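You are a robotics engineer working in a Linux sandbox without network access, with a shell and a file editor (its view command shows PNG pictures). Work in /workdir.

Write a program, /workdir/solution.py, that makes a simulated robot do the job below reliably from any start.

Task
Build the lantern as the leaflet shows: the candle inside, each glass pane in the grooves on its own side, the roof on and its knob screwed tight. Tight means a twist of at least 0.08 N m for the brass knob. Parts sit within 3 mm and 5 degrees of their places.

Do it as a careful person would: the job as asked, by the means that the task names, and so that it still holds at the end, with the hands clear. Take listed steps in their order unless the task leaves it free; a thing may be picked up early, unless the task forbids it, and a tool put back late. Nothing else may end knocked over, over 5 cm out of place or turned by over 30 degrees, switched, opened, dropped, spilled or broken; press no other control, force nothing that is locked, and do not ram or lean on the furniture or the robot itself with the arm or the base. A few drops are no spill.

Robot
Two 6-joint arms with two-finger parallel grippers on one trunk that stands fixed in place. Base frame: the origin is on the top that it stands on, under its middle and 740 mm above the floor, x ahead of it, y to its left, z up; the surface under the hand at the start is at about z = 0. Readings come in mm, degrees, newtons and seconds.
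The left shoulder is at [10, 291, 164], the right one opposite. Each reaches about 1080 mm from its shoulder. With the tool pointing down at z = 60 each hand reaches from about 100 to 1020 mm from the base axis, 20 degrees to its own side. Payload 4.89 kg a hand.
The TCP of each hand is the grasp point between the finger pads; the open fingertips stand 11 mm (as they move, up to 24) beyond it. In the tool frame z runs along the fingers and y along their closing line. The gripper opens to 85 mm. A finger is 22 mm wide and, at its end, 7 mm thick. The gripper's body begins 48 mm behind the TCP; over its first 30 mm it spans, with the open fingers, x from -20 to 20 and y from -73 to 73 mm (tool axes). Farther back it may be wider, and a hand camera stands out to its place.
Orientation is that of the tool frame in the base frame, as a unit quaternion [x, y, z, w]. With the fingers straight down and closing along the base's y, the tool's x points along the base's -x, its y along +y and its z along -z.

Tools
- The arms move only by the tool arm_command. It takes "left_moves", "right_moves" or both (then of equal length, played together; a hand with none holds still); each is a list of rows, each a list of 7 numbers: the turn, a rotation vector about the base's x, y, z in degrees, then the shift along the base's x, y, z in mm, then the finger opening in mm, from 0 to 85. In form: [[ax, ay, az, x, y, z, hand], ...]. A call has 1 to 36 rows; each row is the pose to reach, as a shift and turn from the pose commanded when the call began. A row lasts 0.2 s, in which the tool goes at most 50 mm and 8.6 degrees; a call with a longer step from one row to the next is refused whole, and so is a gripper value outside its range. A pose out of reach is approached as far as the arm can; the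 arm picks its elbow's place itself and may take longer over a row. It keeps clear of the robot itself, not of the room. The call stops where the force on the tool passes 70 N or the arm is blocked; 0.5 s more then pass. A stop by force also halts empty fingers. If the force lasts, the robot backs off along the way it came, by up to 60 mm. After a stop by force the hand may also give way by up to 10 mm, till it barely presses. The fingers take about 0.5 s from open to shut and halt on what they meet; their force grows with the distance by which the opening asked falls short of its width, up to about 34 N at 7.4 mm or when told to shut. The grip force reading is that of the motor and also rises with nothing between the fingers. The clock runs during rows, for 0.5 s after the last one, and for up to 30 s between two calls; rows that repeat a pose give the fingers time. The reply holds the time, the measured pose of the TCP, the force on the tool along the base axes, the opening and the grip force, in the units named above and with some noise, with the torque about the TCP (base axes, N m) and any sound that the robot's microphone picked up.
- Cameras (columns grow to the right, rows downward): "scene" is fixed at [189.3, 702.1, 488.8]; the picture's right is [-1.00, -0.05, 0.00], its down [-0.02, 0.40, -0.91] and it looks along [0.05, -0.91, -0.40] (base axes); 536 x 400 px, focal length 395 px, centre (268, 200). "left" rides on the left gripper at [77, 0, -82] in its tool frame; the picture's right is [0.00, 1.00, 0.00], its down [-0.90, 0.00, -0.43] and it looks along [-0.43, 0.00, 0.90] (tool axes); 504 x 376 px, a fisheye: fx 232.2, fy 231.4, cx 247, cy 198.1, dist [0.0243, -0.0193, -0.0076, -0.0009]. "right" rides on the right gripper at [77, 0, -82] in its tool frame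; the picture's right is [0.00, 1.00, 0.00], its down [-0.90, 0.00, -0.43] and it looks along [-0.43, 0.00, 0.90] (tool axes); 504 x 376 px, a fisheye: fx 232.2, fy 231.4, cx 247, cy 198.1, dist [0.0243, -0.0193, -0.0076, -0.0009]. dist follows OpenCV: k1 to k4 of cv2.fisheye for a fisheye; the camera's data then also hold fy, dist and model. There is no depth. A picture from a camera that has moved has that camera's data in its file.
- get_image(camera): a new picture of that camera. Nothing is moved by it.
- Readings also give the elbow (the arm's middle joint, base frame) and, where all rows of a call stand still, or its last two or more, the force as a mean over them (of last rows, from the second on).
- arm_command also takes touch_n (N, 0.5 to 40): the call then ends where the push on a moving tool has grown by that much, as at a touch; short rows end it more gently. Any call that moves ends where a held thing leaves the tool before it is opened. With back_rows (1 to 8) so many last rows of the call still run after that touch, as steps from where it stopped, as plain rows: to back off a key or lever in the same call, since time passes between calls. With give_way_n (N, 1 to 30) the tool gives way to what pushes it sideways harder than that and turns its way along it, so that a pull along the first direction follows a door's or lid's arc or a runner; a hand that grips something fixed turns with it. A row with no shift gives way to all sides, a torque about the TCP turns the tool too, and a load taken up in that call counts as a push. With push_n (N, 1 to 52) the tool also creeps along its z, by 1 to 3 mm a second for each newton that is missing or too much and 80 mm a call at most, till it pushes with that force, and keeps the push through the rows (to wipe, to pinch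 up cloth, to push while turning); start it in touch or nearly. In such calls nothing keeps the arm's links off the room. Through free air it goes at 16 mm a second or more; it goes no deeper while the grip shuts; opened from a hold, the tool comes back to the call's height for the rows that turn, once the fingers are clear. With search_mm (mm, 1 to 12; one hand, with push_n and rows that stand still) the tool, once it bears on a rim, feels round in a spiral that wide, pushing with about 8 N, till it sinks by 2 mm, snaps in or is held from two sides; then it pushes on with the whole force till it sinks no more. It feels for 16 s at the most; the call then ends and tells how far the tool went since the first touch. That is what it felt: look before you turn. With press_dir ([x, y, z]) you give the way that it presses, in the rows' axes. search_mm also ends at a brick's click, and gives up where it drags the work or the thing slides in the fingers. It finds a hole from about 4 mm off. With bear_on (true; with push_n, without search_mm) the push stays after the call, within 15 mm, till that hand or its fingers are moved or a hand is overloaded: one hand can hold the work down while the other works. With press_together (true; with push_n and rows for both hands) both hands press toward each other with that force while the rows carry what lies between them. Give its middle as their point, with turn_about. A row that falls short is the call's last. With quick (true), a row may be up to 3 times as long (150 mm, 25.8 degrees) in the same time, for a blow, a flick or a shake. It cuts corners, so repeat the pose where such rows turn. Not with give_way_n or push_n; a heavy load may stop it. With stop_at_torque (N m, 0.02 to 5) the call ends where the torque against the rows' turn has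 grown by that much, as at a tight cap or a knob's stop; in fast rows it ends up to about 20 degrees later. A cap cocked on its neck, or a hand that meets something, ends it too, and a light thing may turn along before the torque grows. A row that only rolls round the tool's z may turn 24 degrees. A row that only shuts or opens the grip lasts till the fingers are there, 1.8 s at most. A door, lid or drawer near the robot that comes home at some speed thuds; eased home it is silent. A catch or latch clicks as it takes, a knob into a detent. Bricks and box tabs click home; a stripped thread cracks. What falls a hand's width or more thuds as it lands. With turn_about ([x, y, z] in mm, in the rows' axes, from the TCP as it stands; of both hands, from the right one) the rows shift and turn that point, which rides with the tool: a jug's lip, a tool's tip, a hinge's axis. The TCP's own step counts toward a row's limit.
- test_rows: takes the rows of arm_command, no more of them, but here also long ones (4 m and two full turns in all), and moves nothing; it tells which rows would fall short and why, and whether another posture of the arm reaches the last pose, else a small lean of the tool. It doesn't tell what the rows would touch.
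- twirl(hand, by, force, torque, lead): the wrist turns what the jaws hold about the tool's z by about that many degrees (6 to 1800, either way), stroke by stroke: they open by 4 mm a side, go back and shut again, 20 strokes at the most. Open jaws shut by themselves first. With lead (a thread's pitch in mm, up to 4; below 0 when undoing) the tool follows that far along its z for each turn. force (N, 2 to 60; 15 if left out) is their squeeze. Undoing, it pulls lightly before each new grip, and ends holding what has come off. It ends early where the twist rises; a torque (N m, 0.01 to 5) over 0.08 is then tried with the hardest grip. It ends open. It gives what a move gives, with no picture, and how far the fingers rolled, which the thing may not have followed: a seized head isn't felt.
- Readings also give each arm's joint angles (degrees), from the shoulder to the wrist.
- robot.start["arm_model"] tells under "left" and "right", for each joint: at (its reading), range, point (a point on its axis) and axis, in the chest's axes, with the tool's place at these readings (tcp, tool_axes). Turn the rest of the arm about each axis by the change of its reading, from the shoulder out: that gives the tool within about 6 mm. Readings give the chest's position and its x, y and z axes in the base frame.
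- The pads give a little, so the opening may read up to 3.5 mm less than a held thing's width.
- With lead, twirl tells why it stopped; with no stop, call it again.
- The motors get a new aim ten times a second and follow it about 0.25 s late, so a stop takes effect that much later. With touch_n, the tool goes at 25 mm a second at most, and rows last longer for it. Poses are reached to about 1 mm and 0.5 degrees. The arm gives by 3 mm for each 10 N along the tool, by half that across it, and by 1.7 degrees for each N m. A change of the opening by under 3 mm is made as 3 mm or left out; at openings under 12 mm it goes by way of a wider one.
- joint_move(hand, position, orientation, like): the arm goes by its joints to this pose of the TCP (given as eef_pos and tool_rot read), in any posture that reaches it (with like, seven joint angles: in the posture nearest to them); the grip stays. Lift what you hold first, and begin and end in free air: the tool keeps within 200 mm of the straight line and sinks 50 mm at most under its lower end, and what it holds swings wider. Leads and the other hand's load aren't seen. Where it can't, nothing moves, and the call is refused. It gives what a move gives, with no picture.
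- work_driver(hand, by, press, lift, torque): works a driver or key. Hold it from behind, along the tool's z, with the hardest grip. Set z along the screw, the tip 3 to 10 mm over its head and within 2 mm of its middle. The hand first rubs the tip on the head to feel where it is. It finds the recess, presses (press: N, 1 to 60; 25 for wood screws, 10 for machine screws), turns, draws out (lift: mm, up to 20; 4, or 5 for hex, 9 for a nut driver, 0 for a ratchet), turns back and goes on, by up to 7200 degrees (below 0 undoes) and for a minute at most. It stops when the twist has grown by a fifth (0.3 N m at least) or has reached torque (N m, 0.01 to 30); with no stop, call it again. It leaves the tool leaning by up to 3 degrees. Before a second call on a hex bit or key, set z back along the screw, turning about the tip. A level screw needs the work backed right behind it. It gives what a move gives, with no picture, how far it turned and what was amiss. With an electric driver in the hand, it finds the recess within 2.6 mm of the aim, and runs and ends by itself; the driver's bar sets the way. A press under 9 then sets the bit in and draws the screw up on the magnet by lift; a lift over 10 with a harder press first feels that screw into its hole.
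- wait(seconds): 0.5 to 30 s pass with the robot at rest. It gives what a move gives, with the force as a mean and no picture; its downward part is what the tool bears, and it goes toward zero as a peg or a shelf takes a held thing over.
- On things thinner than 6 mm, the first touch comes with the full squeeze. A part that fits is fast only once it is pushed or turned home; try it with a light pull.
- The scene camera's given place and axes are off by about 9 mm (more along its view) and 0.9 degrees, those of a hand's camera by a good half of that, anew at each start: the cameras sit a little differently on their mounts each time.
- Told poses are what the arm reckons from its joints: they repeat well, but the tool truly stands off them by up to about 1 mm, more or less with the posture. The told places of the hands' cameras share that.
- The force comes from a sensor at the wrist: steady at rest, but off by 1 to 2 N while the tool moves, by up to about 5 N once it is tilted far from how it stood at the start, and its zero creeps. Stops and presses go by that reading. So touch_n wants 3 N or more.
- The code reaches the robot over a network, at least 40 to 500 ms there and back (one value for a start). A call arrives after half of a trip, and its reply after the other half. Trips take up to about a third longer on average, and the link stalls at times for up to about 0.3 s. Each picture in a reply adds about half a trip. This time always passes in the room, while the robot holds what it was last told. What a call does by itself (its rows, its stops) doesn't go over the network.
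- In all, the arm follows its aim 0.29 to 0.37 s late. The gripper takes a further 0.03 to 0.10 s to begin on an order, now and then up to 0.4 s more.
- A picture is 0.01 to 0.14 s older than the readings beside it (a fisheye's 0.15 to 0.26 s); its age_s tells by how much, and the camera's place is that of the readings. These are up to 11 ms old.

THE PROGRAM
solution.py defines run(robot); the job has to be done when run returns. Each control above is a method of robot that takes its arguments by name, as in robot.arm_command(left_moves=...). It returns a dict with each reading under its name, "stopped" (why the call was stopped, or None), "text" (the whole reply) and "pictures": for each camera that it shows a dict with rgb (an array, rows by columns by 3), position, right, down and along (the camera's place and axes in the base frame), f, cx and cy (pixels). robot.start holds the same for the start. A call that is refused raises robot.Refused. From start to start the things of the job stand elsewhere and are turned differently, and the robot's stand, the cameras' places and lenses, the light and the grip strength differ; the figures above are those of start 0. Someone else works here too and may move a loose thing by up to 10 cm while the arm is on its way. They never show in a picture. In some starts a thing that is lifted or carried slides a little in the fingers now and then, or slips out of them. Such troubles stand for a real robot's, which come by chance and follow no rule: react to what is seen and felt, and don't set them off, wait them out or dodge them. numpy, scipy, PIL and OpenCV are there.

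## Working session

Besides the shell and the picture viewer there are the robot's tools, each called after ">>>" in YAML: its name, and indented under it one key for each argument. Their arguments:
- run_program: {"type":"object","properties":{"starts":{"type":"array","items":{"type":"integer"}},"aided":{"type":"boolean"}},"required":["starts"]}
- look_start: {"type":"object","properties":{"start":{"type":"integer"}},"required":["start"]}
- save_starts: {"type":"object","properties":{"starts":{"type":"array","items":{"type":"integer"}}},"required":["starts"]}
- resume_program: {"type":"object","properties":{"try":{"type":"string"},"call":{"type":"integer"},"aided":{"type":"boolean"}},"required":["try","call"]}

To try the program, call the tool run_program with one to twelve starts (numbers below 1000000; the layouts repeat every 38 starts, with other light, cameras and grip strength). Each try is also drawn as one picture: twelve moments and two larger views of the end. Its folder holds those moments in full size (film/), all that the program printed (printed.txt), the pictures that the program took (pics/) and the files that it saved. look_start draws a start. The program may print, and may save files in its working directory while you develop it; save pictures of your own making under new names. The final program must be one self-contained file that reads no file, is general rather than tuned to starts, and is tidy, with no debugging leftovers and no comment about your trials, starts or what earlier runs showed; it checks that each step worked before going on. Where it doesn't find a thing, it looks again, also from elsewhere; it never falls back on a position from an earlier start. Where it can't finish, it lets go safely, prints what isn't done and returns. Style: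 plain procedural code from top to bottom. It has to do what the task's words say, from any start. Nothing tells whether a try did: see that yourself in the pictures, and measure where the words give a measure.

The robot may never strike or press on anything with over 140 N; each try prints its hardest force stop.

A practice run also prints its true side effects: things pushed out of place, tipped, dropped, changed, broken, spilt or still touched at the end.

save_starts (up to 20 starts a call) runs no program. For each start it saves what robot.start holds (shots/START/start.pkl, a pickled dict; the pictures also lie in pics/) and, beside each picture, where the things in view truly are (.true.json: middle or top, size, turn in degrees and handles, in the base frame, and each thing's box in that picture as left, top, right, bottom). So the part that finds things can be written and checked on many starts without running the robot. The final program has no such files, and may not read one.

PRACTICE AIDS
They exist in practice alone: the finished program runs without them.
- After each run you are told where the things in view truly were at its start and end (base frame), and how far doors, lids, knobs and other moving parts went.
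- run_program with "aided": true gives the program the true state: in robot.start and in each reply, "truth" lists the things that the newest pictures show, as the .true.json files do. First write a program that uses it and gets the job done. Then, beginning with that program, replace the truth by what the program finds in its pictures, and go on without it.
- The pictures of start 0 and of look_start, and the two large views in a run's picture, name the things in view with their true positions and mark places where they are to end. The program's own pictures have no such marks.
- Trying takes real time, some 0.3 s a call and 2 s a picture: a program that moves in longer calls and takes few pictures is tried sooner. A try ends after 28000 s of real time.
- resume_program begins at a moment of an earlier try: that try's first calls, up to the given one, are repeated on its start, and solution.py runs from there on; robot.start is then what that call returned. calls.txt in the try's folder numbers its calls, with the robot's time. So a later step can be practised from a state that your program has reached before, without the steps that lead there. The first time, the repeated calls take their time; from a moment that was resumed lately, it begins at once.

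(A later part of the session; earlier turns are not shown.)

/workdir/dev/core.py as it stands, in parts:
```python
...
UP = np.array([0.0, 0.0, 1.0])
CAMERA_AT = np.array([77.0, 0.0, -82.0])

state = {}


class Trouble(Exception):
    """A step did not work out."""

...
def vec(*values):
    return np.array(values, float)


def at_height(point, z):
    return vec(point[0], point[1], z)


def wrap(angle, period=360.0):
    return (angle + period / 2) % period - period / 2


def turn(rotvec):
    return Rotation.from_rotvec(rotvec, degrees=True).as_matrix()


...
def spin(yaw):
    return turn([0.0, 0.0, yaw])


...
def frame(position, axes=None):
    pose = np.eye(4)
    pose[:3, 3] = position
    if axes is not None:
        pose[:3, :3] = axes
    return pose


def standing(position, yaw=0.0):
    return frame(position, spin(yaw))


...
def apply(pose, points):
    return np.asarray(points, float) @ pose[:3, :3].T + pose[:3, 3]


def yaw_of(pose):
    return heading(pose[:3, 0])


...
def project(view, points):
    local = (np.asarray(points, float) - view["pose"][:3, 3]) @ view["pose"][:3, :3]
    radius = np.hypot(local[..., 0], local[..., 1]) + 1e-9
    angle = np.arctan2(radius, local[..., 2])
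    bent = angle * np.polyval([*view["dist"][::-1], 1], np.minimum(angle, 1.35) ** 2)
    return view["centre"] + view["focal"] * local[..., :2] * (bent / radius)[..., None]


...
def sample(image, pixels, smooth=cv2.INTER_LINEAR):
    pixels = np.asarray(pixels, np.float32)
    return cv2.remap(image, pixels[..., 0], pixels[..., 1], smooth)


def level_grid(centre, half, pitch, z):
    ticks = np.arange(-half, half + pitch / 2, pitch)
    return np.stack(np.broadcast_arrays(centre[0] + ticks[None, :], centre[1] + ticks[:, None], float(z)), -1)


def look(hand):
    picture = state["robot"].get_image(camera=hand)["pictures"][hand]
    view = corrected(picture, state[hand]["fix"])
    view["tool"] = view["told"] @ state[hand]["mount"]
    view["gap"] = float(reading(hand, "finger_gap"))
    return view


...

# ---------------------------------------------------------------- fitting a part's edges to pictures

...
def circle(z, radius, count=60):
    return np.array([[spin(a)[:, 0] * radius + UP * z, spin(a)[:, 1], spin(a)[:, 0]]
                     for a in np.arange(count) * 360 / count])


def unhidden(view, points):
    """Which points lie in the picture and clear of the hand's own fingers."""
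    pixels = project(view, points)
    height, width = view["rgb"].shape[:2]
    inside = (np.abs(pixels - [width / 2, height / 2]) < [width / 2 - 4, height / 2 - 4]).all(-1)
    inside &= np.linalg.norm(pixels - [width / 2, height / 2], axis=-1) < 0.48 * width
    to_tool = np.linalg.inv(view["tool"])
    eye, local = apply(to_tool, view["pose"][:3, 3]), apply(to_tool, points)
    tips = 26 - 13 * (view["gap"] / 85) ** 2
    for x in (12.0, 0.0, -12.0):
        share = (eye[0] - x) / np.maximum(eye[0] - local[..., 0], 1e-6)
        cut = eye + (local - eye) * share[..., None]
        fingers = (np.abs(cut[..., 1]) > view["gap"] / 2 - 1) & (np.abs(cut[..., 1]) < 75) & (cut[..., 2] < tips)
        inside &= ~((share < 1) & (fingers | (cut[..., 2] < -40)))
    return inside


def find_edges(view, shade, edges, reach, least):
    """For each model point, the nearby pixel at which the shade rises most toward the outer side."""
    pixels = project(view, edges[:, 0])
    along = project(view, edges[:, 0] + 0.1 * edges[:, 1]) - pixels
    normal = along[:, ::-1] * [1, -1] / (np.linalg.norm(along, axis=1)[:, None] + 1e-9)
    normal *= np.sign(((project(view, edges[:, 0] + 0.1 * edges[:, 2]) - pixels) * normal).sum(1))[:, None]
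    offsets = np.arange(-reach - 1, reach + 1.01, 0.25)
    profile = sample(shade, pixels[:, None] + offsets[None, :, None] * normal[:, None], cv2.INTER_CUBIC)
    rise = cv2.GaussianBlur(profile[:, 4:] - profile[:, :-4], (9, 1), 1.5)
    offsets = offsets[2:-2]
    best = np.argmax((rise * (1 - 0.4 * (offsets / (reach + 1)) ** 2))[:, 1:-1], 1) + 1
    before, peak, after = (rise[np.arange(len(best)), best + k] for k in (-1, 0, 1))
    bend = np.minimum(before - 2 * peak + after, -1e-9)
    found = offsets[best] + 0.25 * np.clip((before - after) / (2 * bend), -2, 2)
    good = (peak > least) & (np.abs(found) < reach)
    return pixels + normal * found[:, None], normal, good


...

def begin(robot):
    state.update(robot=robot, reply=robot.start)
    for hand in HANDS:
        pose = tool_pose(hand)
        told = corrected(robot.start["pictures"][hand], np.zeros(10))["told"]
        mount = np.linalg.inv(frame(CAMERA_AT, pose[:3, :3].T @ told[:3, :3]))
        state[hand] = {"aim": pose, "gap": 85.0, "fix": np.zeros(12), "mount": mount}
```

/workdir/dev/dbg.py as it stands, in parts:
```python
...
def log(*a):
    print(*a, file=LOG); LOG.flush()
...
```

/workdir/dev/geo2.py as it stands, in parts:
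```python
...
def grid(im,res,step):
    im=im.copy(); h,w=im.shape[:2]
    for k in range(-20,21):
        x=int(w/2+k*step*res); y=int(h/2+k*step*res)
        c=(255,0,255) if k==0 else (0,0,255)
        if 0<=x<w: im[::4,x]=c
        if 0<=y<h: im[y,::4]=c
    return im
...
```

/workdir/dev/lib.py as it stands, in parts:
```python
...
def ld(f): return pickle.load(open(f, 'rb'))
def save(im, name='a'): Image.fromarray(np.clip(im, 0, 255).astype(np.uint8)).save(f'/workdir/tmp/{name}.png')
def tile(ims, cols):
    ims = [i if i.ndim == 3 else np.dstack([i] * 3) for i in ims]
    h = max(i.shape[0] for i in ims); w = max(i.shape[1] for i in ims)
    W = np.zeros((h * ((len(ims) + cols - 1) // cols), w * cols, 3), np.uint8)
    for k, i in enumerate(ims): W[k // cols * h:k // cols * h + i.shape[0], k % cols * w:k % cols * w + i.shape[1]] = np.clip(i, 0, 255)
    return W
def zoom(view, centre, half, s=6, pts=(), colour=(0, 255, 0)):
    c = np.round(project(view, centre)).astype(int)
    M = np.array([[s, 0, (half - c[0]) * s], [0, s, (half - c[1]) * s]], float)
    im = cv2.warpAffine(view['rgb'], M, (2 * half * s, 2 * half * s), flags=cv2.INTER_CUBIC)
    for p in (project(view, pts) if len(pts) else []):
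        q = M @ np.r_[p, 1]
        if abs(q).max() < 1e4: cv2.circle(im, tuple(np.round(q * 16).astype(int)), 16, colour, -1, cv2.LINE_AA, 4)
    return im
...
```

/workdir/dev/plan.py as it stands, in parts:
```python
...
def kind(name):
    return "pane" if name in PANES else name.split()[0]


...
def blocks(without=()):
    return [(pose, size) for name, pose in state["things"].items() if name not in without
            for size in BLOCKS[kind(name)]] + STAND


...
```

View /workdir/tmp/a.png

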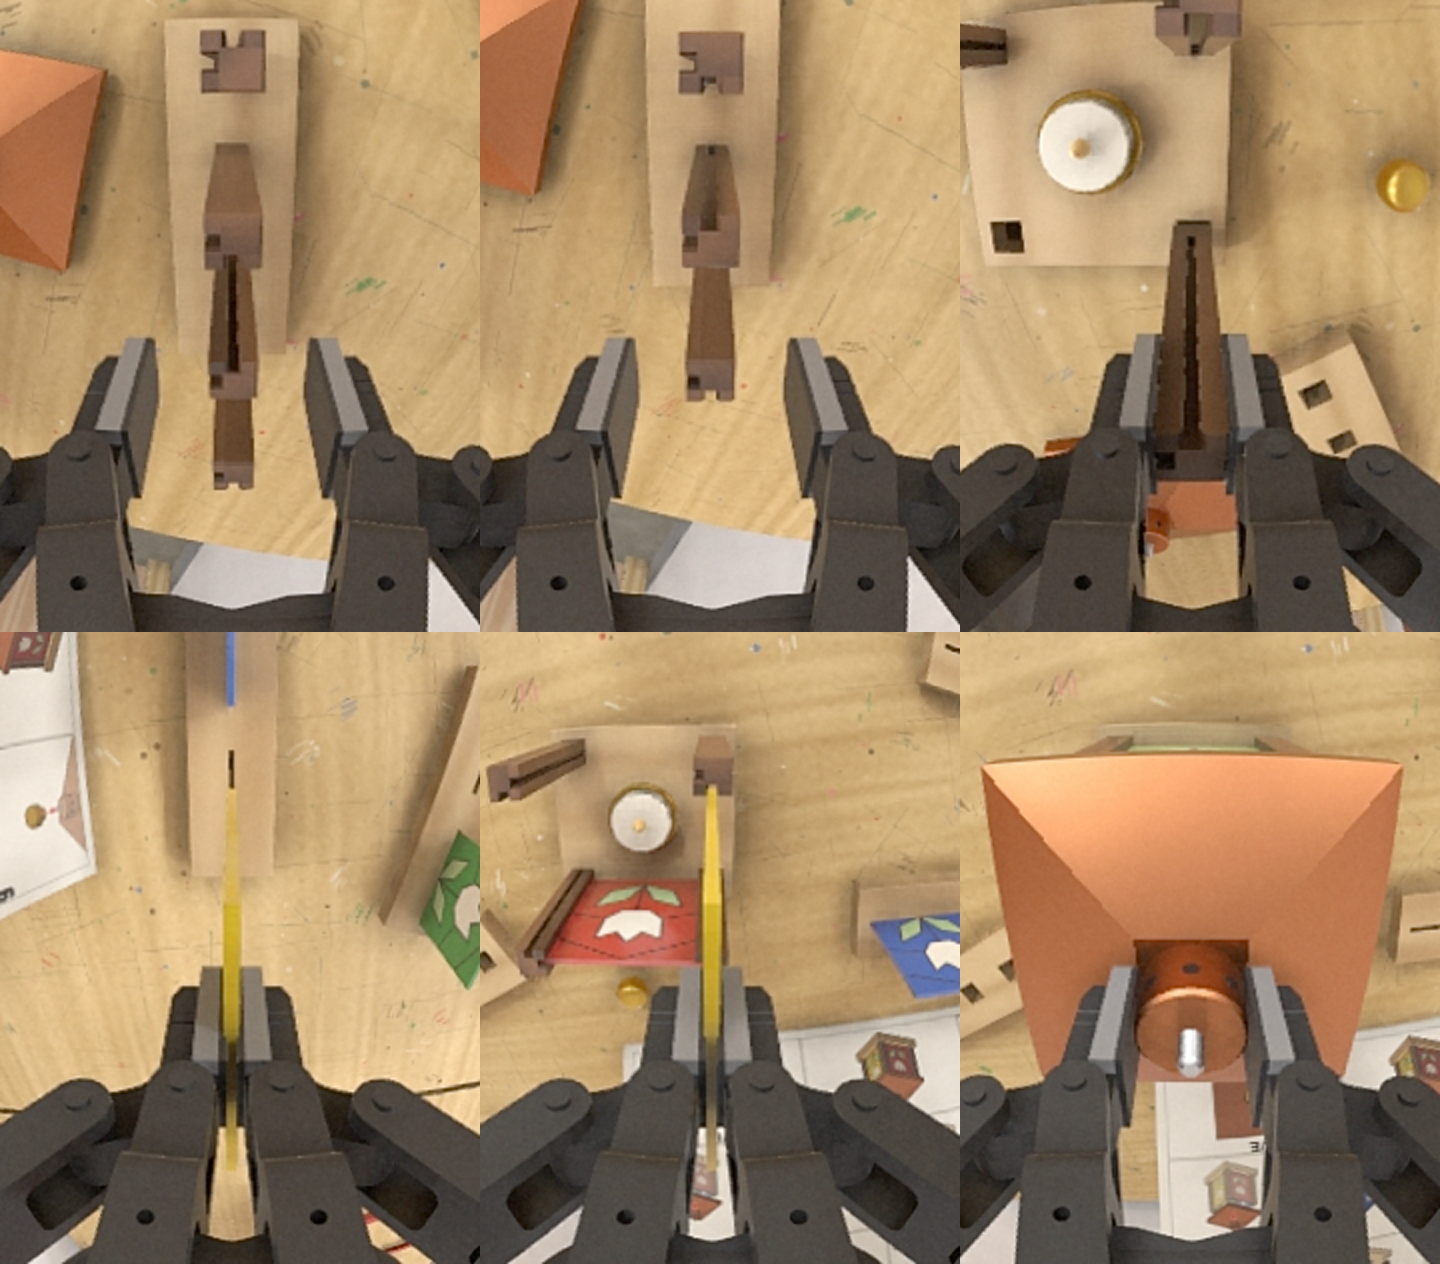

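```bash
cd /workdir && python - <<'E'
s=open('dev/core.py').read()
s=s.replace('''CAMERA_AT = np.array([77.0, 0.0, -82.0])
''','''CAMERA_AT = np.array([77.0, 0.0, -82.0])

PANES = ("red", "yellow", "green", "blue")
POSTS = ("post 1", "post 2", "post 3", "post 4")
PARTS = ("candle", *POSTS, *PANES, "roof", "knob")
COLOURS = (*PANES, "white", "dark", "copper", "wood")
''')
s=s.replace('''def unhidden(view, points):
    """Which points lie in the picture and clear of the hand's own fingers."""''','''def unhidden(view, points, screens=()):
    """Which points lie in the picture, clear of the hand's own fingers and of the given blocks."""''')
s=s.replace('''        inside &= ~((share < 1) & (fingers | (cut[..., 2] < -40)))
    return inside
''','''        inside &= ~((share < 1) & (fingers | (cut[..., 2] < -40)))
    for pose, (x, y, low, high) in screens:
        eye = (view["pose"][:3, 3] - pose[:3, 3]) @ pose[:3, :3]
        way = (points - view["pose"][:3, 3]) @ pose[:3, :3] + 1e-9
        near, far = (vec(-x, -y, low) + 0.5 - eye) / way, (vec(x, y, high) - 0.5 - eye) / way
        enter, leave = np.minimum(near, far).max(-1), np.maximum(near, far).min(-1)
        inside &= ~((enter < np.minimum(leave, 1)) & (leave > 0))
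    return inside
''')
open('dev/core.py','w').write(s)
E
cat > dev/find.py <<'E'

# ---------------------------------------------------------------- finding things by their colours

def ramp(values, low, high):
    return np.clip((values - low) / (high - low), 0, 1)


def colour_maps(view):
    """How much each pixel looks like each of COLOURS, judged against the table's wood."""
    if "colours" not in view:
        rgb = cv2.GaussianBlur(view["rgb"].astype(np.float32), (0, 0), 0.7) + 6
        tones = np.log(np.dstack([rgb.mean(2), rgb[..., 0] / rgb[..., 1], rgb[..., 2] / rgb[..., 1]]))
        woody = (tones[..., 0] > 4.2) & (np.abs(tones[..., 1] - 0.25) < 0.2) & (np.abs(tones[..., 2] + 0.5) < 0.3)
        light, red, blue = np.moveaxis(tones - np.median(tones[woody], 0), 2, 0)
        tint = red + 0.17 * light
        neutral = ramp(np.abs(tint), 0.2, 0.12)
        crimson = ramp(red + blue, 0.36, 0.48) * ramp(red, 0.25, 0.35)
        view["colours"] = np.dstack([
            crimson,
            neutral * ramp(blue, -0.17, -0.32) * ramp(light, -0.9, -0.6),
            ramp(tint, -0.16, -0.28) * ramp(blue, 0.1, 0.0),
            ramp(blue, 0.5, 0.62),
            ramp(blue, 0.18, 0.28) * ramp(blue, 0.6, 0.5) * ramp(light, -0.1, 0.15),
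            ramp(light, -0.45, -0.7) * ramp(tint, 0.25, 0.15) * ramp(red, -0.1, 0.0),
            ramp(tint, 0.12, 0.2) * (1 - crimson),
            neutral * ramp(np.abs(blue), 0.22, 0.12) * ramp(light, -0.7, -0.45)])
    return view["colours"]


def ring(radius, z, count=8, first=0.0):
    return np.array([spin(first + 360 * k / count) @ vec(radius, 0, z) for k in range(count)])


def lattice(xs, ys, zs):
    return np.array([(x, y, z) for x in xs for y in ys for z in zs], float)


def marks_of(name):
    """Groups of points of a thing that show a colour (weight above zero) or must not show it."""
    sloping = np.tan(np.radians(36))
    return {
        "base": [("dark", 0.7, ring(63.6, 22, 4, 45)), ("dark", -0.7, ring(45, 22, 4)), ("yellow", 0.3, ring(21.5, 27))],
        "candle": [("white", 1, ring(13, 16)), ("white", -1, ring(29, 10))],
        "knob": [("yellow", 1, np.r_[ring(7, 16), [16 * UP]]), ("yellow", -1, ring(20, 16)), ("yellow", -1, [55 * UP])],
        "roof": [("copper", 1, np.r_[ring(74, 10, 4, 45), ring(52, 10, 4), ring(30, 22)]),
                 ("copper", -1, np.r_[ring(74, 10, 4, 17), ring(74, 10, 4, -17)])],
        "post": [("dark", 1, lattice([0], [0], [40, 70, 100, 125])), ("dark", -0.5, ring(18, 125))],
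        "pane": [(name, 1, lattice([-35, 35], [0], [40, 70, 100])), (name, -0.5, lattice([-50, 50], [0], [70, 100])),
                 (name, -0.5, lattice([-35, 35], [-14, 14], [100]))],
        "leaflet": [("white", 1, [(x, (z - 133) * sloping, z) for x in (-195, -70, 70, 195) for z in (16, 70, 125)]),
                    ("wood", 1, np.r_[lattice([-180, -60, 60, 180], [-112], [0]), lattice([-228, 228], [-85], [0])]),
                    ("white", -1, [(x, (z - 133) * sloping, z) for x in (-228, 228) for z in (16, 70)])],
    }[kind(name)]


def votes(views, points, screens):
    """Share of the views that show each colour at the points."""
    total, count = 0, 0.3
    for view in views:
        seen = unhidden(view, points, screens)[..., None]
        total, count = total + seen * sample(colour_maps(view), project(view, points)), count + seen
    return total / count


def survey_grid(views, centre, half, pitch, screens):
    return {"views": views, "centre": centre, "half": half, "pitch": pitch, "screens": screens, "levels": {}}


def score_map(grid, marks, yaw):
    """How well the marks, turned by yaw, match the pictures with their origin at each grid point."""
    score = 0
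    for colour, weight, points in marks:
        for x, y, z in np.asarray(points) @ spin(yaw).T:
            if z not in grid["levels"]:
                level = votes(grid["views"], level_grid(grid["centre"], grid["half"], grid["pitch"], z), grid["screens"])
                grid["levels"][z] = dict(zip(COLOURS, cv2.split(level.astype(np.float32))))
            level = grid["levels"][z][colour]
            shift = np.array([[1, 0, -x / grid["pitch"]], [0, 1, -y / grid["pitch"]]])
            score = score + cv2.warpAffine(level, shift, level.shape[::-1]) * (weight / len(points))
    return score


def best_match(grid, marks, yaws, taken=()):
    """Pose and score of the marks' best match, away from the places that are taken."""
    scores = np.array([score_map(grid, marks, yaw) for yaw in yaws])
    places = level_grid(grid["centre"], grid["half"], grid["pitch"], 0)
    for place, radius in taken:
        scores[:, np.linalg.norm(places - at_height(place, 0), axis=-1) < radius] = -1
    k, row, column = np.unravel_index(np.argmax(scores), scores.shape)
    return standing(places[row, column], yaws[k]), float(scores[k, row, column])
E
python - <<'E'
s=open('/workdir/dev/core.py').read()
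s=s.replace('''    ticks = np.arange(-half, half + pitch / 2, pitch)
    return np.stack(np.broadcast_arrays(centre[0] + ticks[None, :], centre[1] + ticks[:, None], float(z)), -1)''','''    xs, ys = (middle + np.arange(-reach, reach + pitch / 2, pitch) for middle, reach in zip(centre, half * np.ones(2)))
    return np.stack(np.broadcast_arrays(xs[None, :], ys[:, None], float(z)), -1)''')
open('/workdir/dev/core.py','w').write(s)
E
cat > dev/tfind.py <<'E'
from lib import *
import time
for f in ('plan','find'): exec(open(f'/workdir/dev/{f}.py').read())
N = {'base':'lantern base','candle':'battery candle','knob':'brass knob','roof':'copper roof','post':'grooved post','pane':'glass pane','leaflet':'lantern leaflet'}
Y = {'base':np.arange(0,90,4),'roof':np.arange(0,90,5),'pane':np.arange(0,180,5),'leaflet':np.arange(-130,-49,3)}
for s in map(int, sys.argv[1:]):
    views, T = ld(f'/workdir/tmp/sv{s}.pkl'); t0=time.time()
    g = survey_grid(views, vec(380,-20,0), vec(400,640), 8, [])
    out=[]; taken=[]
    for n in ('leaflet','base','roof',*PANES,*POSTS,'candle','knob'):
        k=kind(n)
        tk=taken if k=='post' else []
        p, sc = best_match(g, marks_of(n), Y.get(k,[0]), tk)
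        _, sc2 = best_match(g, marks_of(n), Y.get(k,[0]), tk+[(p[:3,3],25 if k=='post' else 50)])
        if k=='post': taken.append((p[:3,3],25))
        t=min([t for t in T if t['name']==N[k]] or [dict(centre=[0,0,0],yaw=0)], key=lambda t: np.linalg.norm(p[:2,3]-t['centre'][:2]))
        out.append(f"{n[:2]} {np.linalg.norm(p[:2,3]-t['centre'][:2]):.0f}" + (f"/{wrap(yaw_of(p)-t['yaw'],90):.0f}" if k in Y else '') + f" {sc:.2f}" + (f">{sc2:.2f}" if k!='post' or n==POSTS[-1] else ''))
        if n=='leaflet':
            scr=[(p@frame([0,0,133],turn([54,0,0])),(210,165,-130,1))]
            g = survey_grid(views, vec(320,-20,0), vec(340,620), 4, scr)
    print(s, f'{time.time()-t0:.0f}s', ' | '.join(out), flush=True)
E
python dev/tfind.py 38 39 40 41 42 43 > tmp/p1.txt & python dev/tfind.py 44 45 46 47 48 49 > tmp/p2.txt; wait; cat tmp/p1.txt tmp/p2.txt
```

```text
38 9s le 5/1 1.88>1.59 | ba 0/-1 0.76>0.35 | ro 3/-1 0.93>0.42 | re 2/1 0.74>0.30 | ye 2/0 0.66>0.39 | gr 1/1 0.81>0.35 | bl 1/0 0.68>0.32 | po 6 0.85 | po 10 0.82 | po 5 0.82 | po 3 0.81>0.70 | ca 2 0.95>0.53 | kn 5 0.47>0.18
39 8s le 5/2 1.81>1.57 | ba 1/0 0.77>0.34 | ro 4/-1 0.94>0.39 | re 1/-1 0.50>0.28 | ye 6/3 0.39>0.33 | gr 2/-1 0.58>0.33 | bl 1/3 0.52>0.34 | po 5 0.87 | po 2 0.80 | po 2 0.78 | po 3 0.74>0.61 | ca 1 0.94>0.63 | kn 1 0.73>0.13
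40 8s le 10/1 1.86>1.60 | ba 2/0 0.76>0.36 | ro 8/0 0.95>0.38 | re 5/3 0.69>0.33 | ye 4/0 0.57>0.35 | gr 6/-2 0.54>0.35 | bl 0/0 0.64>0.34 | po 3 0.81 | po 4 0.78 | po 4 0.76 | po 8 0.68>0.53 | ca 1 0.96>0.57 | kn 3 0.87>0.24
41 8s le 8/1 1.83>1.47 | ba 0/1 0.79>0.38 | ro 1/-3 0.94>0.40 | re 9/-3 0.76>0.39 | ye 1/2 0.53>0.37 | gr 8/2 0.70>0.41 | bl 2/2 0.59>0.33 | po 3 0.84 | po 3 0.81 | po 8 0.79 | po 4 0.77>0.46 | ca 2 0.90>0.58 | kn 4 0.78>0.23
42 9s le 16/-1 1.85>1.54 | ba 1/2 0.75>0.35 | ro 4/-1 0.91>0.39 | re 3/1 0.47>0.24 | ye 2/-1 0.79>0.44 | gr 9/1 0.40>0.38 | bl 5/-1 0.81>0.41 | po 2 0.85 | po 7 0.84 | po 4 0.82 | po 6 0.81>0.51 | ca 0 0.87>0.57 | kn 4 0.79>0.23
43 9s le 9/0 1.87>1.52 | ba 1/0 0.79>0.43 | ro 4/-2 0.95>0.40 | re 2/1 0.47>0.27 | ye 1/-1 0.41>0.33 | gr 5/1 0.54>0.34 | bl 1/-1 0.58>0.33 | po 8 0.86 | po 3 0.78 | po 4 0.77 | po 1 0.76>0.63 | ca 0 0.95>0.66 | kn 2 0.91>0.18
44 9s le 9/3 1.87>1.49 | ba 1/1 0.78>0.39 | ro 4/-2 0.95>0.41 | re 6/3 0.37>0.23 | ye 4/3 0.59>0.37 | gr 4/-2 0.33>0.31 | bl 2/-2 0.64>0.33 | po 3 0.86 | po 1 0.85 | po 4 0.84 | po 8 0.82>0.57 | ca 3 0.93>0.59 | kn 5 0.84>0.22
45 8s le 15/2 1.76>1.43 | ba 1/1 0.81>0.37 | ro 3/0 0.83>0.48 | re 3/-2 0.46>0.27 | ye 8/-1 0.78>0.42 | gr 2/3 0.55>0.35 | bl 3/-1 0.74>0.37 | po 4 0.85 | po 4 0.85 | po 7 0.84 | po 4 0.84>0.61 | ca 1 0.97>0.59 | kn 4 0.75>0.17
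46 9s le 11/-1 1.77>1.48 | ba 2/1 0.76>0.37 | ro 3/3 0.95>0.39 | re 0/-3 0.77>0.35 | ye 6/2 0.76>0.41 | gr 1/2 0.66>0.37 | bl 2/2 0.74>0.30 | po 9 0.88 | po 5 0.75 | po 7 0.75 | po 2 0.74>0.69 | ca 1 0.95>0.65 | kn 2 0.89>0.16
47 8s le 6/0 1.86>1.50 | ba 3/-1 0.77>0.37 | ro 5/1 0.88>0.41 | re 2/1 0.54>0.33 | ye 4/2 0.50>0.34 | gr 2/1 0.51>0.38 | bl 1/2 0.57>0.32 | po 11 0.86 | po 4 0.85 | po 8 0.85 | po 6 0.85>0.65 | ca 1 0.97>0.57 | kn 3 0.56>0.19
48 9s le 7/0 1.73>1.56 | ba 2/1 0.76>0.34 | ro 5/2 0.95>0.39 | re 3/0 0.77>0.36 | ye 5/0 0.70>0.40 | gr 4/0 0.61>0.36 | bl 4/0 0.73>0.35 | po 6 0.84 | po 7 0.82 | po 9 0.80 | po 8 0.75>0.63 | ca 2 0.95>0.56 | kn 1 0.83>0.20
49 9s le 4/1 1.83>1.58 | ba 4/0 0.78>0.34 | ro 2/2 0.90>0.42 | re 3/-2 0.50>0.34 | ye 3/-1 0.49>0.33 | gr 4/-2 0.47>0.33 | bl 3/-1 0.70>0.29 | po 3 0.80 | po 6 0.79 | po 7 0.76 | po 6 0.74>0.47 | ca 262 0.59>0.57 | kn 6 0.78>0.22
```

```bash
cd /workdir && cat > dev/t.py <<'E'
from lib import *
for f in ('plan','find'): exec(open(f'/workdir/dev/{f}.py').read())
views, T = ld('/workdir/tmp/sv49.pkl')
print([(t['name'],t['centre'],t['yaw']) for t in T if 'candle' in t['name'] or 'leaf' in t['name']])
C=np.array([(255,0,0),(255,255,0),(0,200,0),(0,0,255),(255,255,255),(140,60,160),(255,130,0),(90,80,60)])
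save(tile([views[k]['rgb'] for k in (5,10,11)]+[colour_maps(views[k])@C for k in (5,10,11)],3))
E
python dev/t.py
```

```text
[('battery candle', [398.0, -294.0, 17.0], -16.0), ('lantern leaflet', [600.0, 126.0, 133.0], -98.0)]
```

View /workdir/tmp/a.png

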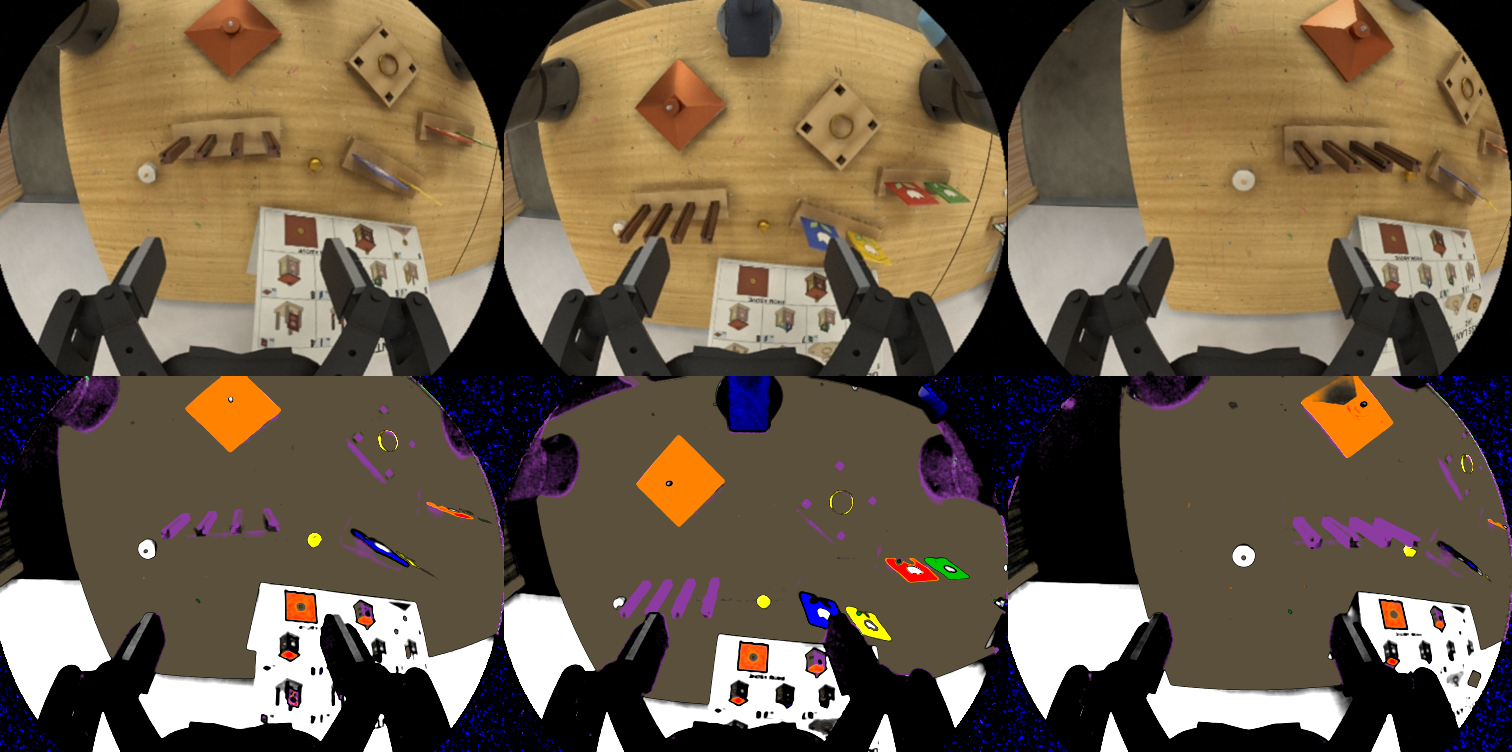

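```bash
cd /workdir && cat > dev/t.py <<'E'
from lib import *
for s in (0,5,11,20):
    st = ld(f'/workdir/shots/{s}/start.pkl')
    m = st['arm_model']
    if s==0: print(m['left'].keys() if isinstance(m['left'],dict) else type(m['left'])); print(m['left'])
    print(st['chest position'], [j['point'] for j in m['left']['joints'][:2]], [j['point'] for j in m['right']['joints'][:2]])
R='/workdir/runs/'
ims=[]
for f,c,h in (('015_start10/knob_a',(403,-45,13),30),('015_start10/knob_b',(403,-45,13),30),('015_start10/knob_at',(403,-45,13),40),('015_start10/knob_over',(262,1.6,195),60),('015_start10/roof_done',(262,1.6,180),60),('016_start10/tight',(262,1.6,185),60)):
    v=ld(R+f+'.pkl'); ims.append(zoom(v,c,h,240//h))
save(tile(ims,3))
E
python dev/t.py
```

```text
dict_keys(['at', 'range', 'point', 'axis', 'slides', 'tcp', 'tool_axes'])
{'at': [21.09, 20.64, 0.0, 76.93, 97.59, 89.98, 21.08], 'range': [[-170.0, 170.0], [-95.0, 112.0], [0.0, 0.0], [2.0, 164.0], [-66.0, 273.0], [-170.0, 170.0], [-175.0, 175.0]], 'point': [[60.0, 420.0, 0.0], [10.3, 291.2, 0.0], [10.3, 291.2, 0.0], [197.2, 359.6, 397.8], [559.8, 219.8, 346.1], [514.1, 101.3, 346.1], [607.4, 65.2, 246.2]], 'axis': [[0.0, 0.0, -1.0], [0.3598, 0.933, 0.0], [0.0, 0.0, 0.0], [0.3598, 0.933, 0.0], [-0.3598, -0.933, 0.0], [0.933, -0.3598, 0.0004], [-0.0002, 0.0004, 1.0]], 'slides': [False, False, False, False, False, False, False], 'tcp': [607.5, 65.2, 104.1], 'tool_axes': [[-1.0, 0.0002, -0.0002], [0.0002, 1.0, -0.0004], [0.0002, -0.0004, -1.0]]}Traceback (most recent call last):
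  File "/workdir/dev/t.py", line 6, in <module>
    print(st['chest position'], [j['point'] for j in m['left']['joints'][:2]], [j['point'] for j in m['right']['joints'][:2]])
                                                     ~~~~~~~~~^^^^^^^^^^
KeyError: 'joints'
```

View /workdir/tmp/a.png

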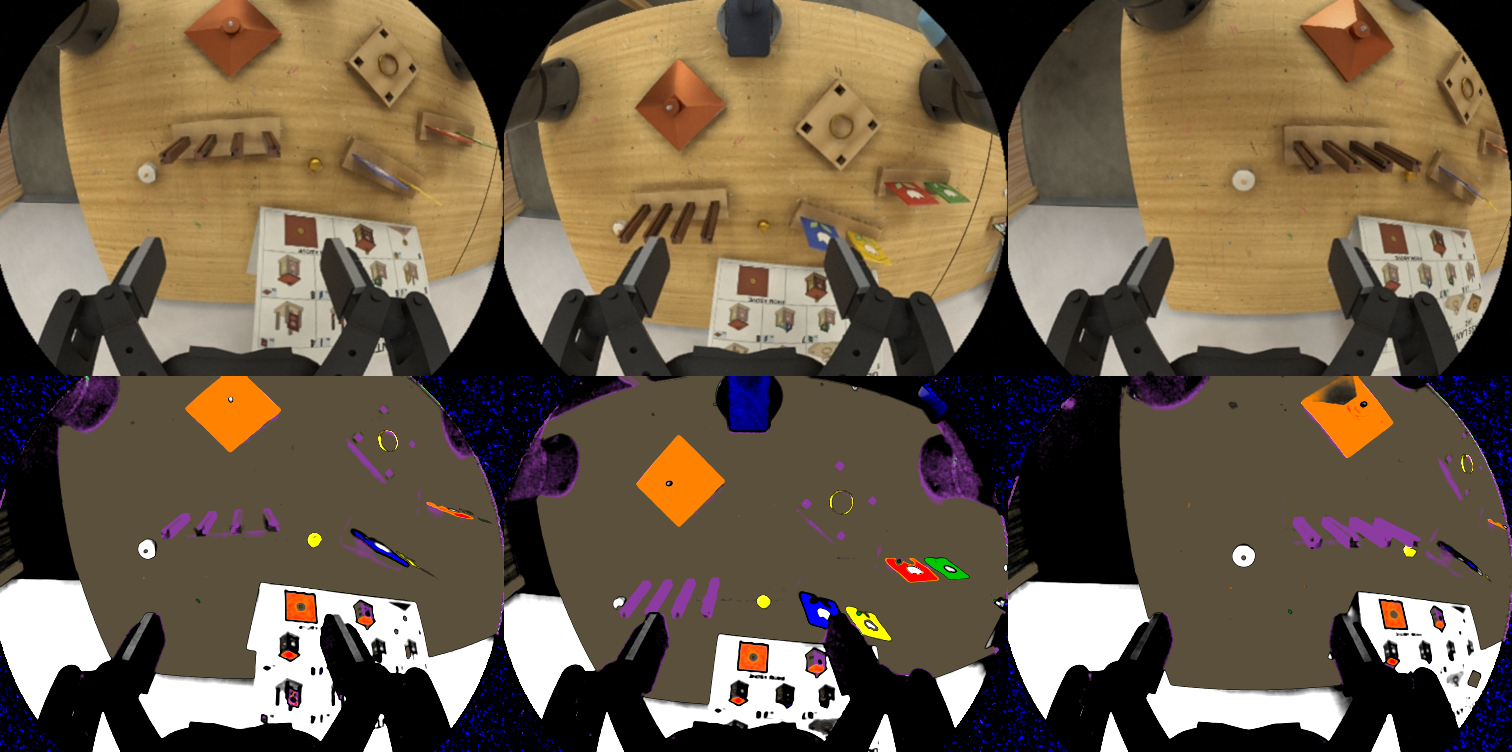

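```bash
cd /workdir && cat > dev/t.py <<'E'
from lib import *
print({(tuple(np.round(st['chest position'])), tuple(np.round(st['arm_model']['left']['point'][0])), tuple(np.round(st['arm_model']['right']['point'][0]))) for s in range(38) for st in [ld(f'/workdir/shots/{s}/start.pkl')]})
R='/workdir/runs/'
ims=[]
for f,c,h in (('015_start10/knob_a',(403,-45,13),30),('015_start10/knob_b',(403,-45,13),30),('015_start10/knob_at',(403,-45,13),40),('015_start10/knob_over',(262,1.6,195),60),('015_start10/roof_done',(262,1.6,180),60),('016_start10/tight',(262,1.6,185),60)):
    v=ld(R+f+'.pkl'); ims.append(zoom(v,c,h,240//h))
save(tile(ims,3),'b')
E
python dev/t.py | cut -c1-600
```

```text
{((np.float64(-0.0), np.float64(-0.0), np.float64(164.0)), (np.float64(60.0), np.float64(420.0), np.float64(0.0)), (np.float64(60.0), np.float64(-420.0), np.float64(0.0)))}
```

View /workdir/tmp/b.png

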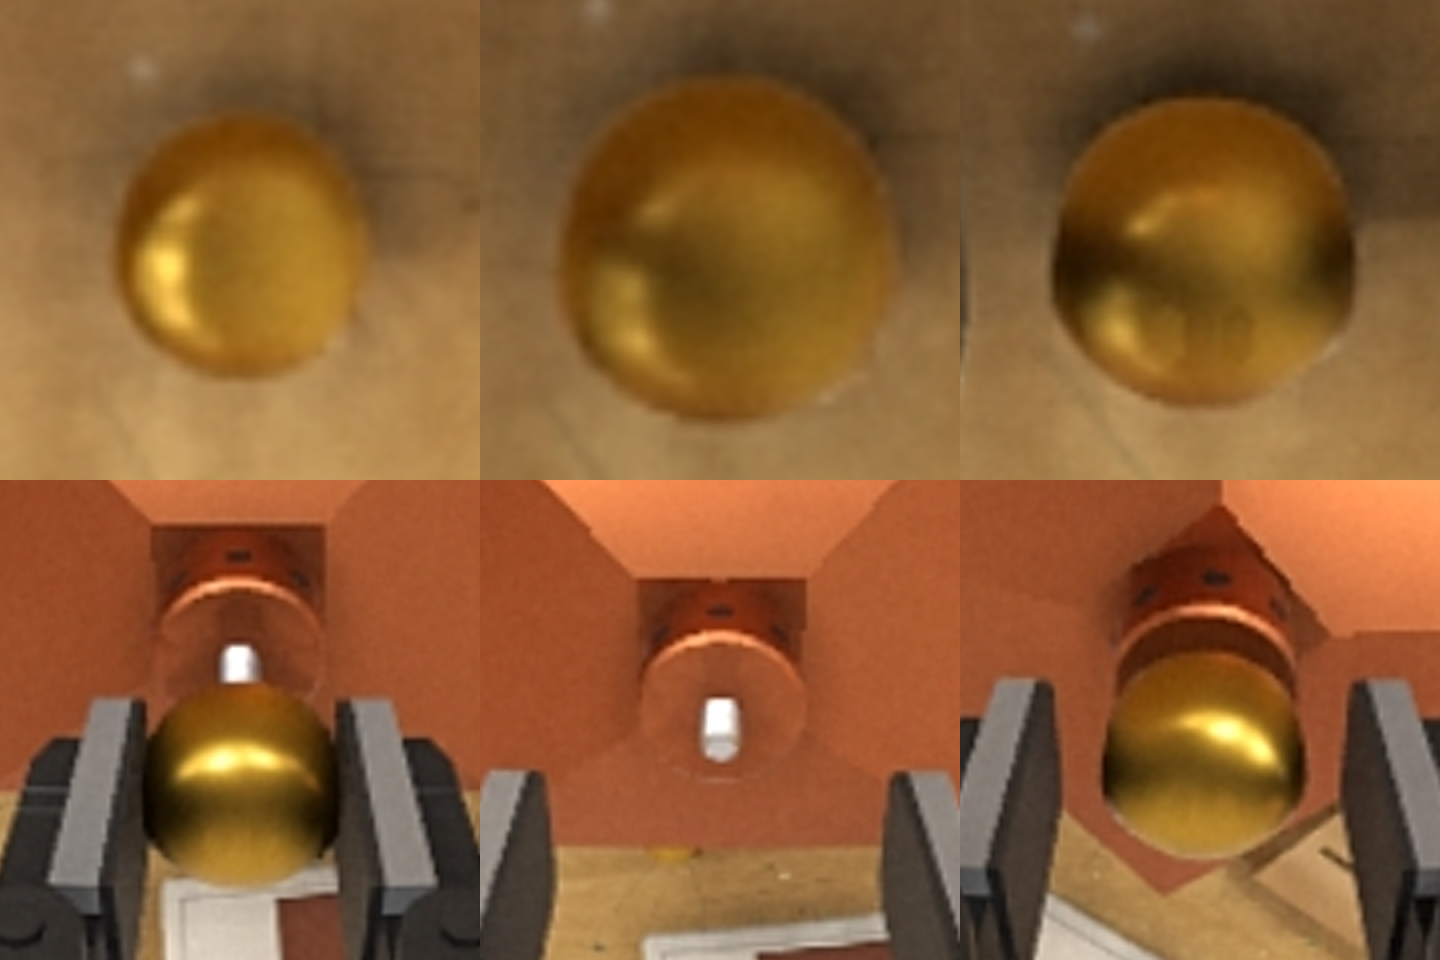

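```bash
cd /workdir && python - <<'E'
s=open('dev/core.py').read()
a=s.index('# ---------------------------------------------------------------- fitting a part')
b=s.index('def unhidden')
c=s.index('def find_edges')
d=s.index('def begin(robot)')
unh=s[b:c]
s=s[:a].rstrip()+'\n\n\n'+s[d:]
s=s.replace('def look(hand):', unh+'def look(hand):')
open('dev/core.py','w').write(s)
E
cat > dev/fit.py <<'E'

# ---------------------------------------------------------------- fitting a thing's edges to pictures

def box(x, y, low, high):
    return lattice([-x, x], [-y, y], [low, high])


def turned_body(*profile):
    return np.concatenate([ring(radius, z, 36) for radius, z in profile])


BODIES = {"post": box(8, 8, 0, 130), "pane": box(41, 1.5, 0, 108), "roof": box(60, 60, 0, 10),
          "candle": turned_body((19, 0), (19, 16)),
          "knob": turned_body((7.5, 0), (11.5, 8), (13, 11), (13, 20), (11.5, 23.5), (7, 26))}


def edge_points(corners, centre, pitch=0.75):
    """Points along a closed polygon; each row is the point, the edge's direction and its outer side."""
    rows = []
    for a, b in zip(corners, np.roll(corners, -1, 0)):
        count = max(1, int(np.linalg.norm(b - a) / pitch))
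        points = a + (b - a) * ((np.arange(count) + 0.5) / count)[:, None]
        rows.append(np.stack(np.broadcast_arrays(points, (b - a) / np.linalg.norm(b - a), points - centre), 1))
    return np.concatenate(rows)


def outline(body, eye):
    """Silhouette of a convex body as seen from the eye."""
    centre = body.mean(0)
    axes = np.linalg.svd((centre - eye)[None])[2]
    local = (body - eye) @ axes.T
    hull = cv2.convexHull((local[:, 1:] / local[:, :1]).astype(np.float32), returnPoints=False)[:, 0]
    return edge_points(body[hull], centre)


def edges_of(name, eye):
    """Edges of a thing that show from the eye, in its own frame; the base's are its sockets and its posts."""
    if name != "base":
        return outline(BODIES[kind(name)], eye)
    corners = []
    for side in range(4):
        place = SOCKET[side]
        if side in state["sockets"].values():
            corners.append(outline(apply(place, BODIES["post"]), eye))
        else:
            corners.append(edge_points(apply(place, ring(11.67, 18, 4, 45)), apply(place, 18 * UP)))
    return np.concatenate(corners)


def shade_of(name, view):
    """A picture in which the thing is darker than what lies around it."""
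    rgb = view["rgb"].astype(np.float32)
    if kind(name) in ("base", "post"):
        return rgb.mean(2) / np.percentile(rgb.mean(2), 75)
    if name == "candle":
        return -0.5 * rgb[..., 2] / np.percentile(rgb[..., 2], 75)
    channel, sign = {"red": (0, -1), "roof": (0, -1), "green": (0, 1), "blue": (2, -1), "yellow": (2, 1), "knob": (2, 1)}[name]
    return sign * np.log((rgb[..., channel] + 20) / (rgb[..., 1] + 20))


def find_edges(view, shade, edges, reach):
    """For each model point, the nearby pixel at which the shade rises most toward the outer side."""
    pixels = project(view, edges[:, 0])
    along = project(view, edges[:, 0] + 0.1 * edges[:, 1]) - pixels
    along /= np.linalg.norm(along, axis=1)[:, None] + 1e-9
    normal = along[:, ::-1] * [1, -1]
    normal *= np.sign(((project(view, edges[:, 0] + 0.01 * edges[:, 2]) - pixels) * normal).sum(1))[:, None]
    offsets = np.arange(-reach - 1, reach + 1.01, 0.25)
    spots = pixels[:, None] + offsets[None, :, None] * normal[:, None]
    profile = sum(sample(shade, spots + k * along[:, None], cv2.INTER_CUBIC) for k in (-0.8, 0, 0.8)) / 3
    rise = cv2.GaussianBlur(profile[:, 4:] - profile[:, :-4], (9, 1), 1.5)
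    offsets = offsets[2:-2]
    best = np.argmax((rise * (1 - 0.4 * (offsets / (reach + 1)) ** 2))[:, 1:-1], 1) + 1
    before, peak, after = (rise[np.arange(len(best)), best + k] for k in (-1, 0, 1))
    bend = np.minimum(before - 2 * peak + after, -1e-9)
    found = offsets[best] + 0.25 * np.clip((before - after) / (2 * bend), -2, 2)
    return pixels + normal * found[:, None], normal, (peak > 0.03) & (np.abs(found) < reach)


def fit_edges(views, name, pose, spread, screens, reaches=(5, 2.5, 1.5), pivot=0.0):
    """Pose at which a thing's edges lie on the pictured ones, and the share of its edges that do.

    spread tells how far it may be off along and about its own axes; it turns about the height pivot.
    """
    spread = vec(*spread)
    free = np.flatnonzero(spread)
    shades = [shade_of(name, view) for view in views]

    def posed(values):
        full = np.zeros(6)
        full[free] = values[:-1]
        return pose @ frame(full[:3] + pivot * UP, turn(full[3:])) @ frame(-pivot * UP)

    def distances(values):
        return np.concatenate([((project(view, apply(posed(values), points)) - pixels) * normal).sum(1) + values[-1]
                               for view, points, pixels, normal in seen])

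    def misfit(values):
        apart = distances(values) / scatter
        return np.r_[np.sign(apart) * np.sqrt(np.log1p(apart ** 2)), values / np.r_[spread[free], 0.1]]

    values = np.zeros(len(free) + 1)
    for reach in reaches:
        seen, total, now, scatter = [], 0, posed(values), reach / 4
        for view, shade in zip(views, shades):
            edges = edges_of(name, apply(np.linalg.inv(now), view["pose"][:3, 3]))
            points = apply(now, edges[:, 0])
            chosen = np.unique(np.round(project(view, points)), axis=0, return_index=True)[1]
            edges = edges[chosen[unhidden(view, points[chosen], screens)]]
            if len(edges):
                placed = edges @ now[:3, :3].T + [now[:3, 3], np.zeros(3), np.zeros(3)]
                pixels, normal, good = find_edges(view, shade, placed, reach)
                seen.append((view, edges[good, 0], pixels[good], normal[good]))
                total += len(edges)
        if sum(len(entry[1]) for entry in seen) < 15:
            return pose, 0.0
        values = least_squares(misfit, values, max_nfev=15).x
    state["last_fit"] = (views, seen, posed(values), values)
    return posed(values), float((np.abs(distances(values)) < 0.8).sum() / total)
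E
cat >> dev/lib.py <<'E'
def load_modules(g, *names):
    for f in names: exec(open(f'/workdir/dev/{f}.py').read(), g)
def fitpic(k=0, half=None, s=None, size=400):
    views, seen, pose, values = state['last_fit']
    view, pts, pix, nrm = seen[k]
    m = project(view, apply(pose, pts)); c = (m.min(0) + m.max(0)) / 2
    half = half or np.ptp(m, axis=0).max() / 2 + 8; s = size / 2 / half
    M = np.array([[s, 0, (half - c[0]) * s], [0, s, (half - c[1]) * s]], float)
    im = cv2.warpAffine(view['rgb'], M, (size, size), flags=cv2.INTER_CUBIC)
    for P, col in ((pix, (255, 0, 255)), (m, (0, 255, 0))):
        for p in P: cv2.circle(im, tuple(np.round(M @ np.r_[p, 1] * 16).astype(int)), 10, col, -1, cv2.LINE_AA, 4)
    return im
E
cat > dev/t.py <<'E'
from lib import *
load_modules(globals(),'plan','find','fit')
SOCKET=[standing(spin(90*k)@vec(-45,-45,4),90*k) for k in range(4)]
R='/workdir/runs/'
def ps(p): return f"{p[:3,3]} yaw {yaw_of(p):.2f} lean {np.degrees(p[:2,2])}"
ims=[]
V=[ld(R+f+'.pkl') for f in ('015_start10/knob_a','015_start10/knob_b','015_start10/knob_at','008_start10/knob0','008_start10/knob1','008_start10/knob2')]
for v in V[:3]:
    p,q=fit_edges([v],'knob',standing([403,-45,0]),(4,4,0,0,0,0),[]); print(ps(p),q,state['last_fit'][3][-1])
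p,q=fit_edges(V,'knob',standing([403,-45,0]),(4,4,0,0,0,0),[]); print(ps(p),q,state['last_fit'][3][-1])
ims+=[fitpic(k,size=330) for k in (0,2,4)]
for f in ('knob_over',):
    v=ld(R+'015_start10/'+f+'.pkl'); p,q=fit_edges([v],'knob',standing(v['tool'][:3,3]-32*UP),(4,4,0,0,0,0),[]); print(ps(p),v['tool'][:3,3],q); ims.append(fitpic(size=330))
V=[ld(R+f+'.pkl') for f in ('008_start10/roof0','008_start10/roof1','008_start10/roof2','014_start10/roof_at')]
for v in V:
    p,q=fit_edges([v],'roof',standing([232,-245,0],3),(4,4,0,0,0,4),[]); print(ps(p),q,state['last_fit'][3][-1]); ims.append(fitpic(size=330))
state['sockets']={k:k for k in range(4)}
for f in ('008_start10/rposts0_180','008_start10/rposts90_180','014_start10/pane0_held','014_start10/pane0_over','014_start10/pane3_over','014_start10/panes_done'):
    v=ld(R+f+'.pkl'); B=standing([262,1.6,0],-10.8)
    scr=[(B,(60,60,0,22))]+[(B@S,(8,8,0,130)) for S in SOCKET]
    p,q=fit_edges([v],'base',B,(4,4,0,0,0,4),scr); print(f,ps(p),q,state['last_fit'][3][-1]); ims.append(fitpic(size=330))
save(tile(ims[:4]+[ims[4],ims[7]]+[ims[8],ims[12]],4))
E
python dev/t.py
```

```text
[403.3  -45.26   0.  ] yaw 0.00 lean [0. 0.] 0.9509803921568627 -0.7808081237175828
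[403.23 -45.26   0.  ] yaw 0.00 lean [0. 0.] 0.6608695652173913 -0.6093642887873499
[403.57 -45.84   0.  ] yaw 0.00 lean [0. 0.] 0.5384615384615384 -0.23976598808699554
[403.38 -45.19   0.  ] yaw 0.00 lean [0. 0.] 0.7366609294320138 -0.6822310886789046
[262.79   1.69 194.15] yaw 0.00 lean [0. 0.] [262.46   1.11 226.15] 0.6153846153846154
[ 232.73 -245.99    0.  ] yaw 3.29 lean [0. 0.] 0.7936893203883495 0.5268044373298361
[ 231.89 -245.42    0.  ] yaw 3.32 lean [0. 0.] 0.708994708994709 0.8730033473361917
[ 233.09 -245.16    0.  ] yaw 3.89 lean [0. 0.] 0.8446428571428571 0.7263655826739002
[ 232.84 -244.36    0.  ] yaw 4.21 lean [0. 0.] 0.625 0.8668130581745704
008_start10/rposts0_180 [261.05   1.75   0.  ] yaw -11.07 lean [0. 0.] 0.9324090121317158 -0.11654166284656124
008_start10/rposts90_180 [260.81   1.21   0.  ] yaw -11.17 lean [0. 0.] 0.9622641509433962 -0.25658625170595806
014_start10/pane0_held [261.76   1.08   0.  ] yaw -10.88 lean [0. 0.] 0.9900990099009901 -0.00385470870223411
014_start10/pane0_over [261.1    1.13   0.  ] yaw -11.10 lean [0. 0.] 0.9409937888198758 -0.05016564450870826
014_start10/pane3_over [261.1    1.79   0.  ] yaw -10.94 lean [0. 0.] 0.6985645933014354 0.010934063085326944
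014_start10/panes_done [261.48   1.67   0.  ] yaw -11.02 lean [0. 0.] 0.41986062717770034 -0.33362210607924253
```

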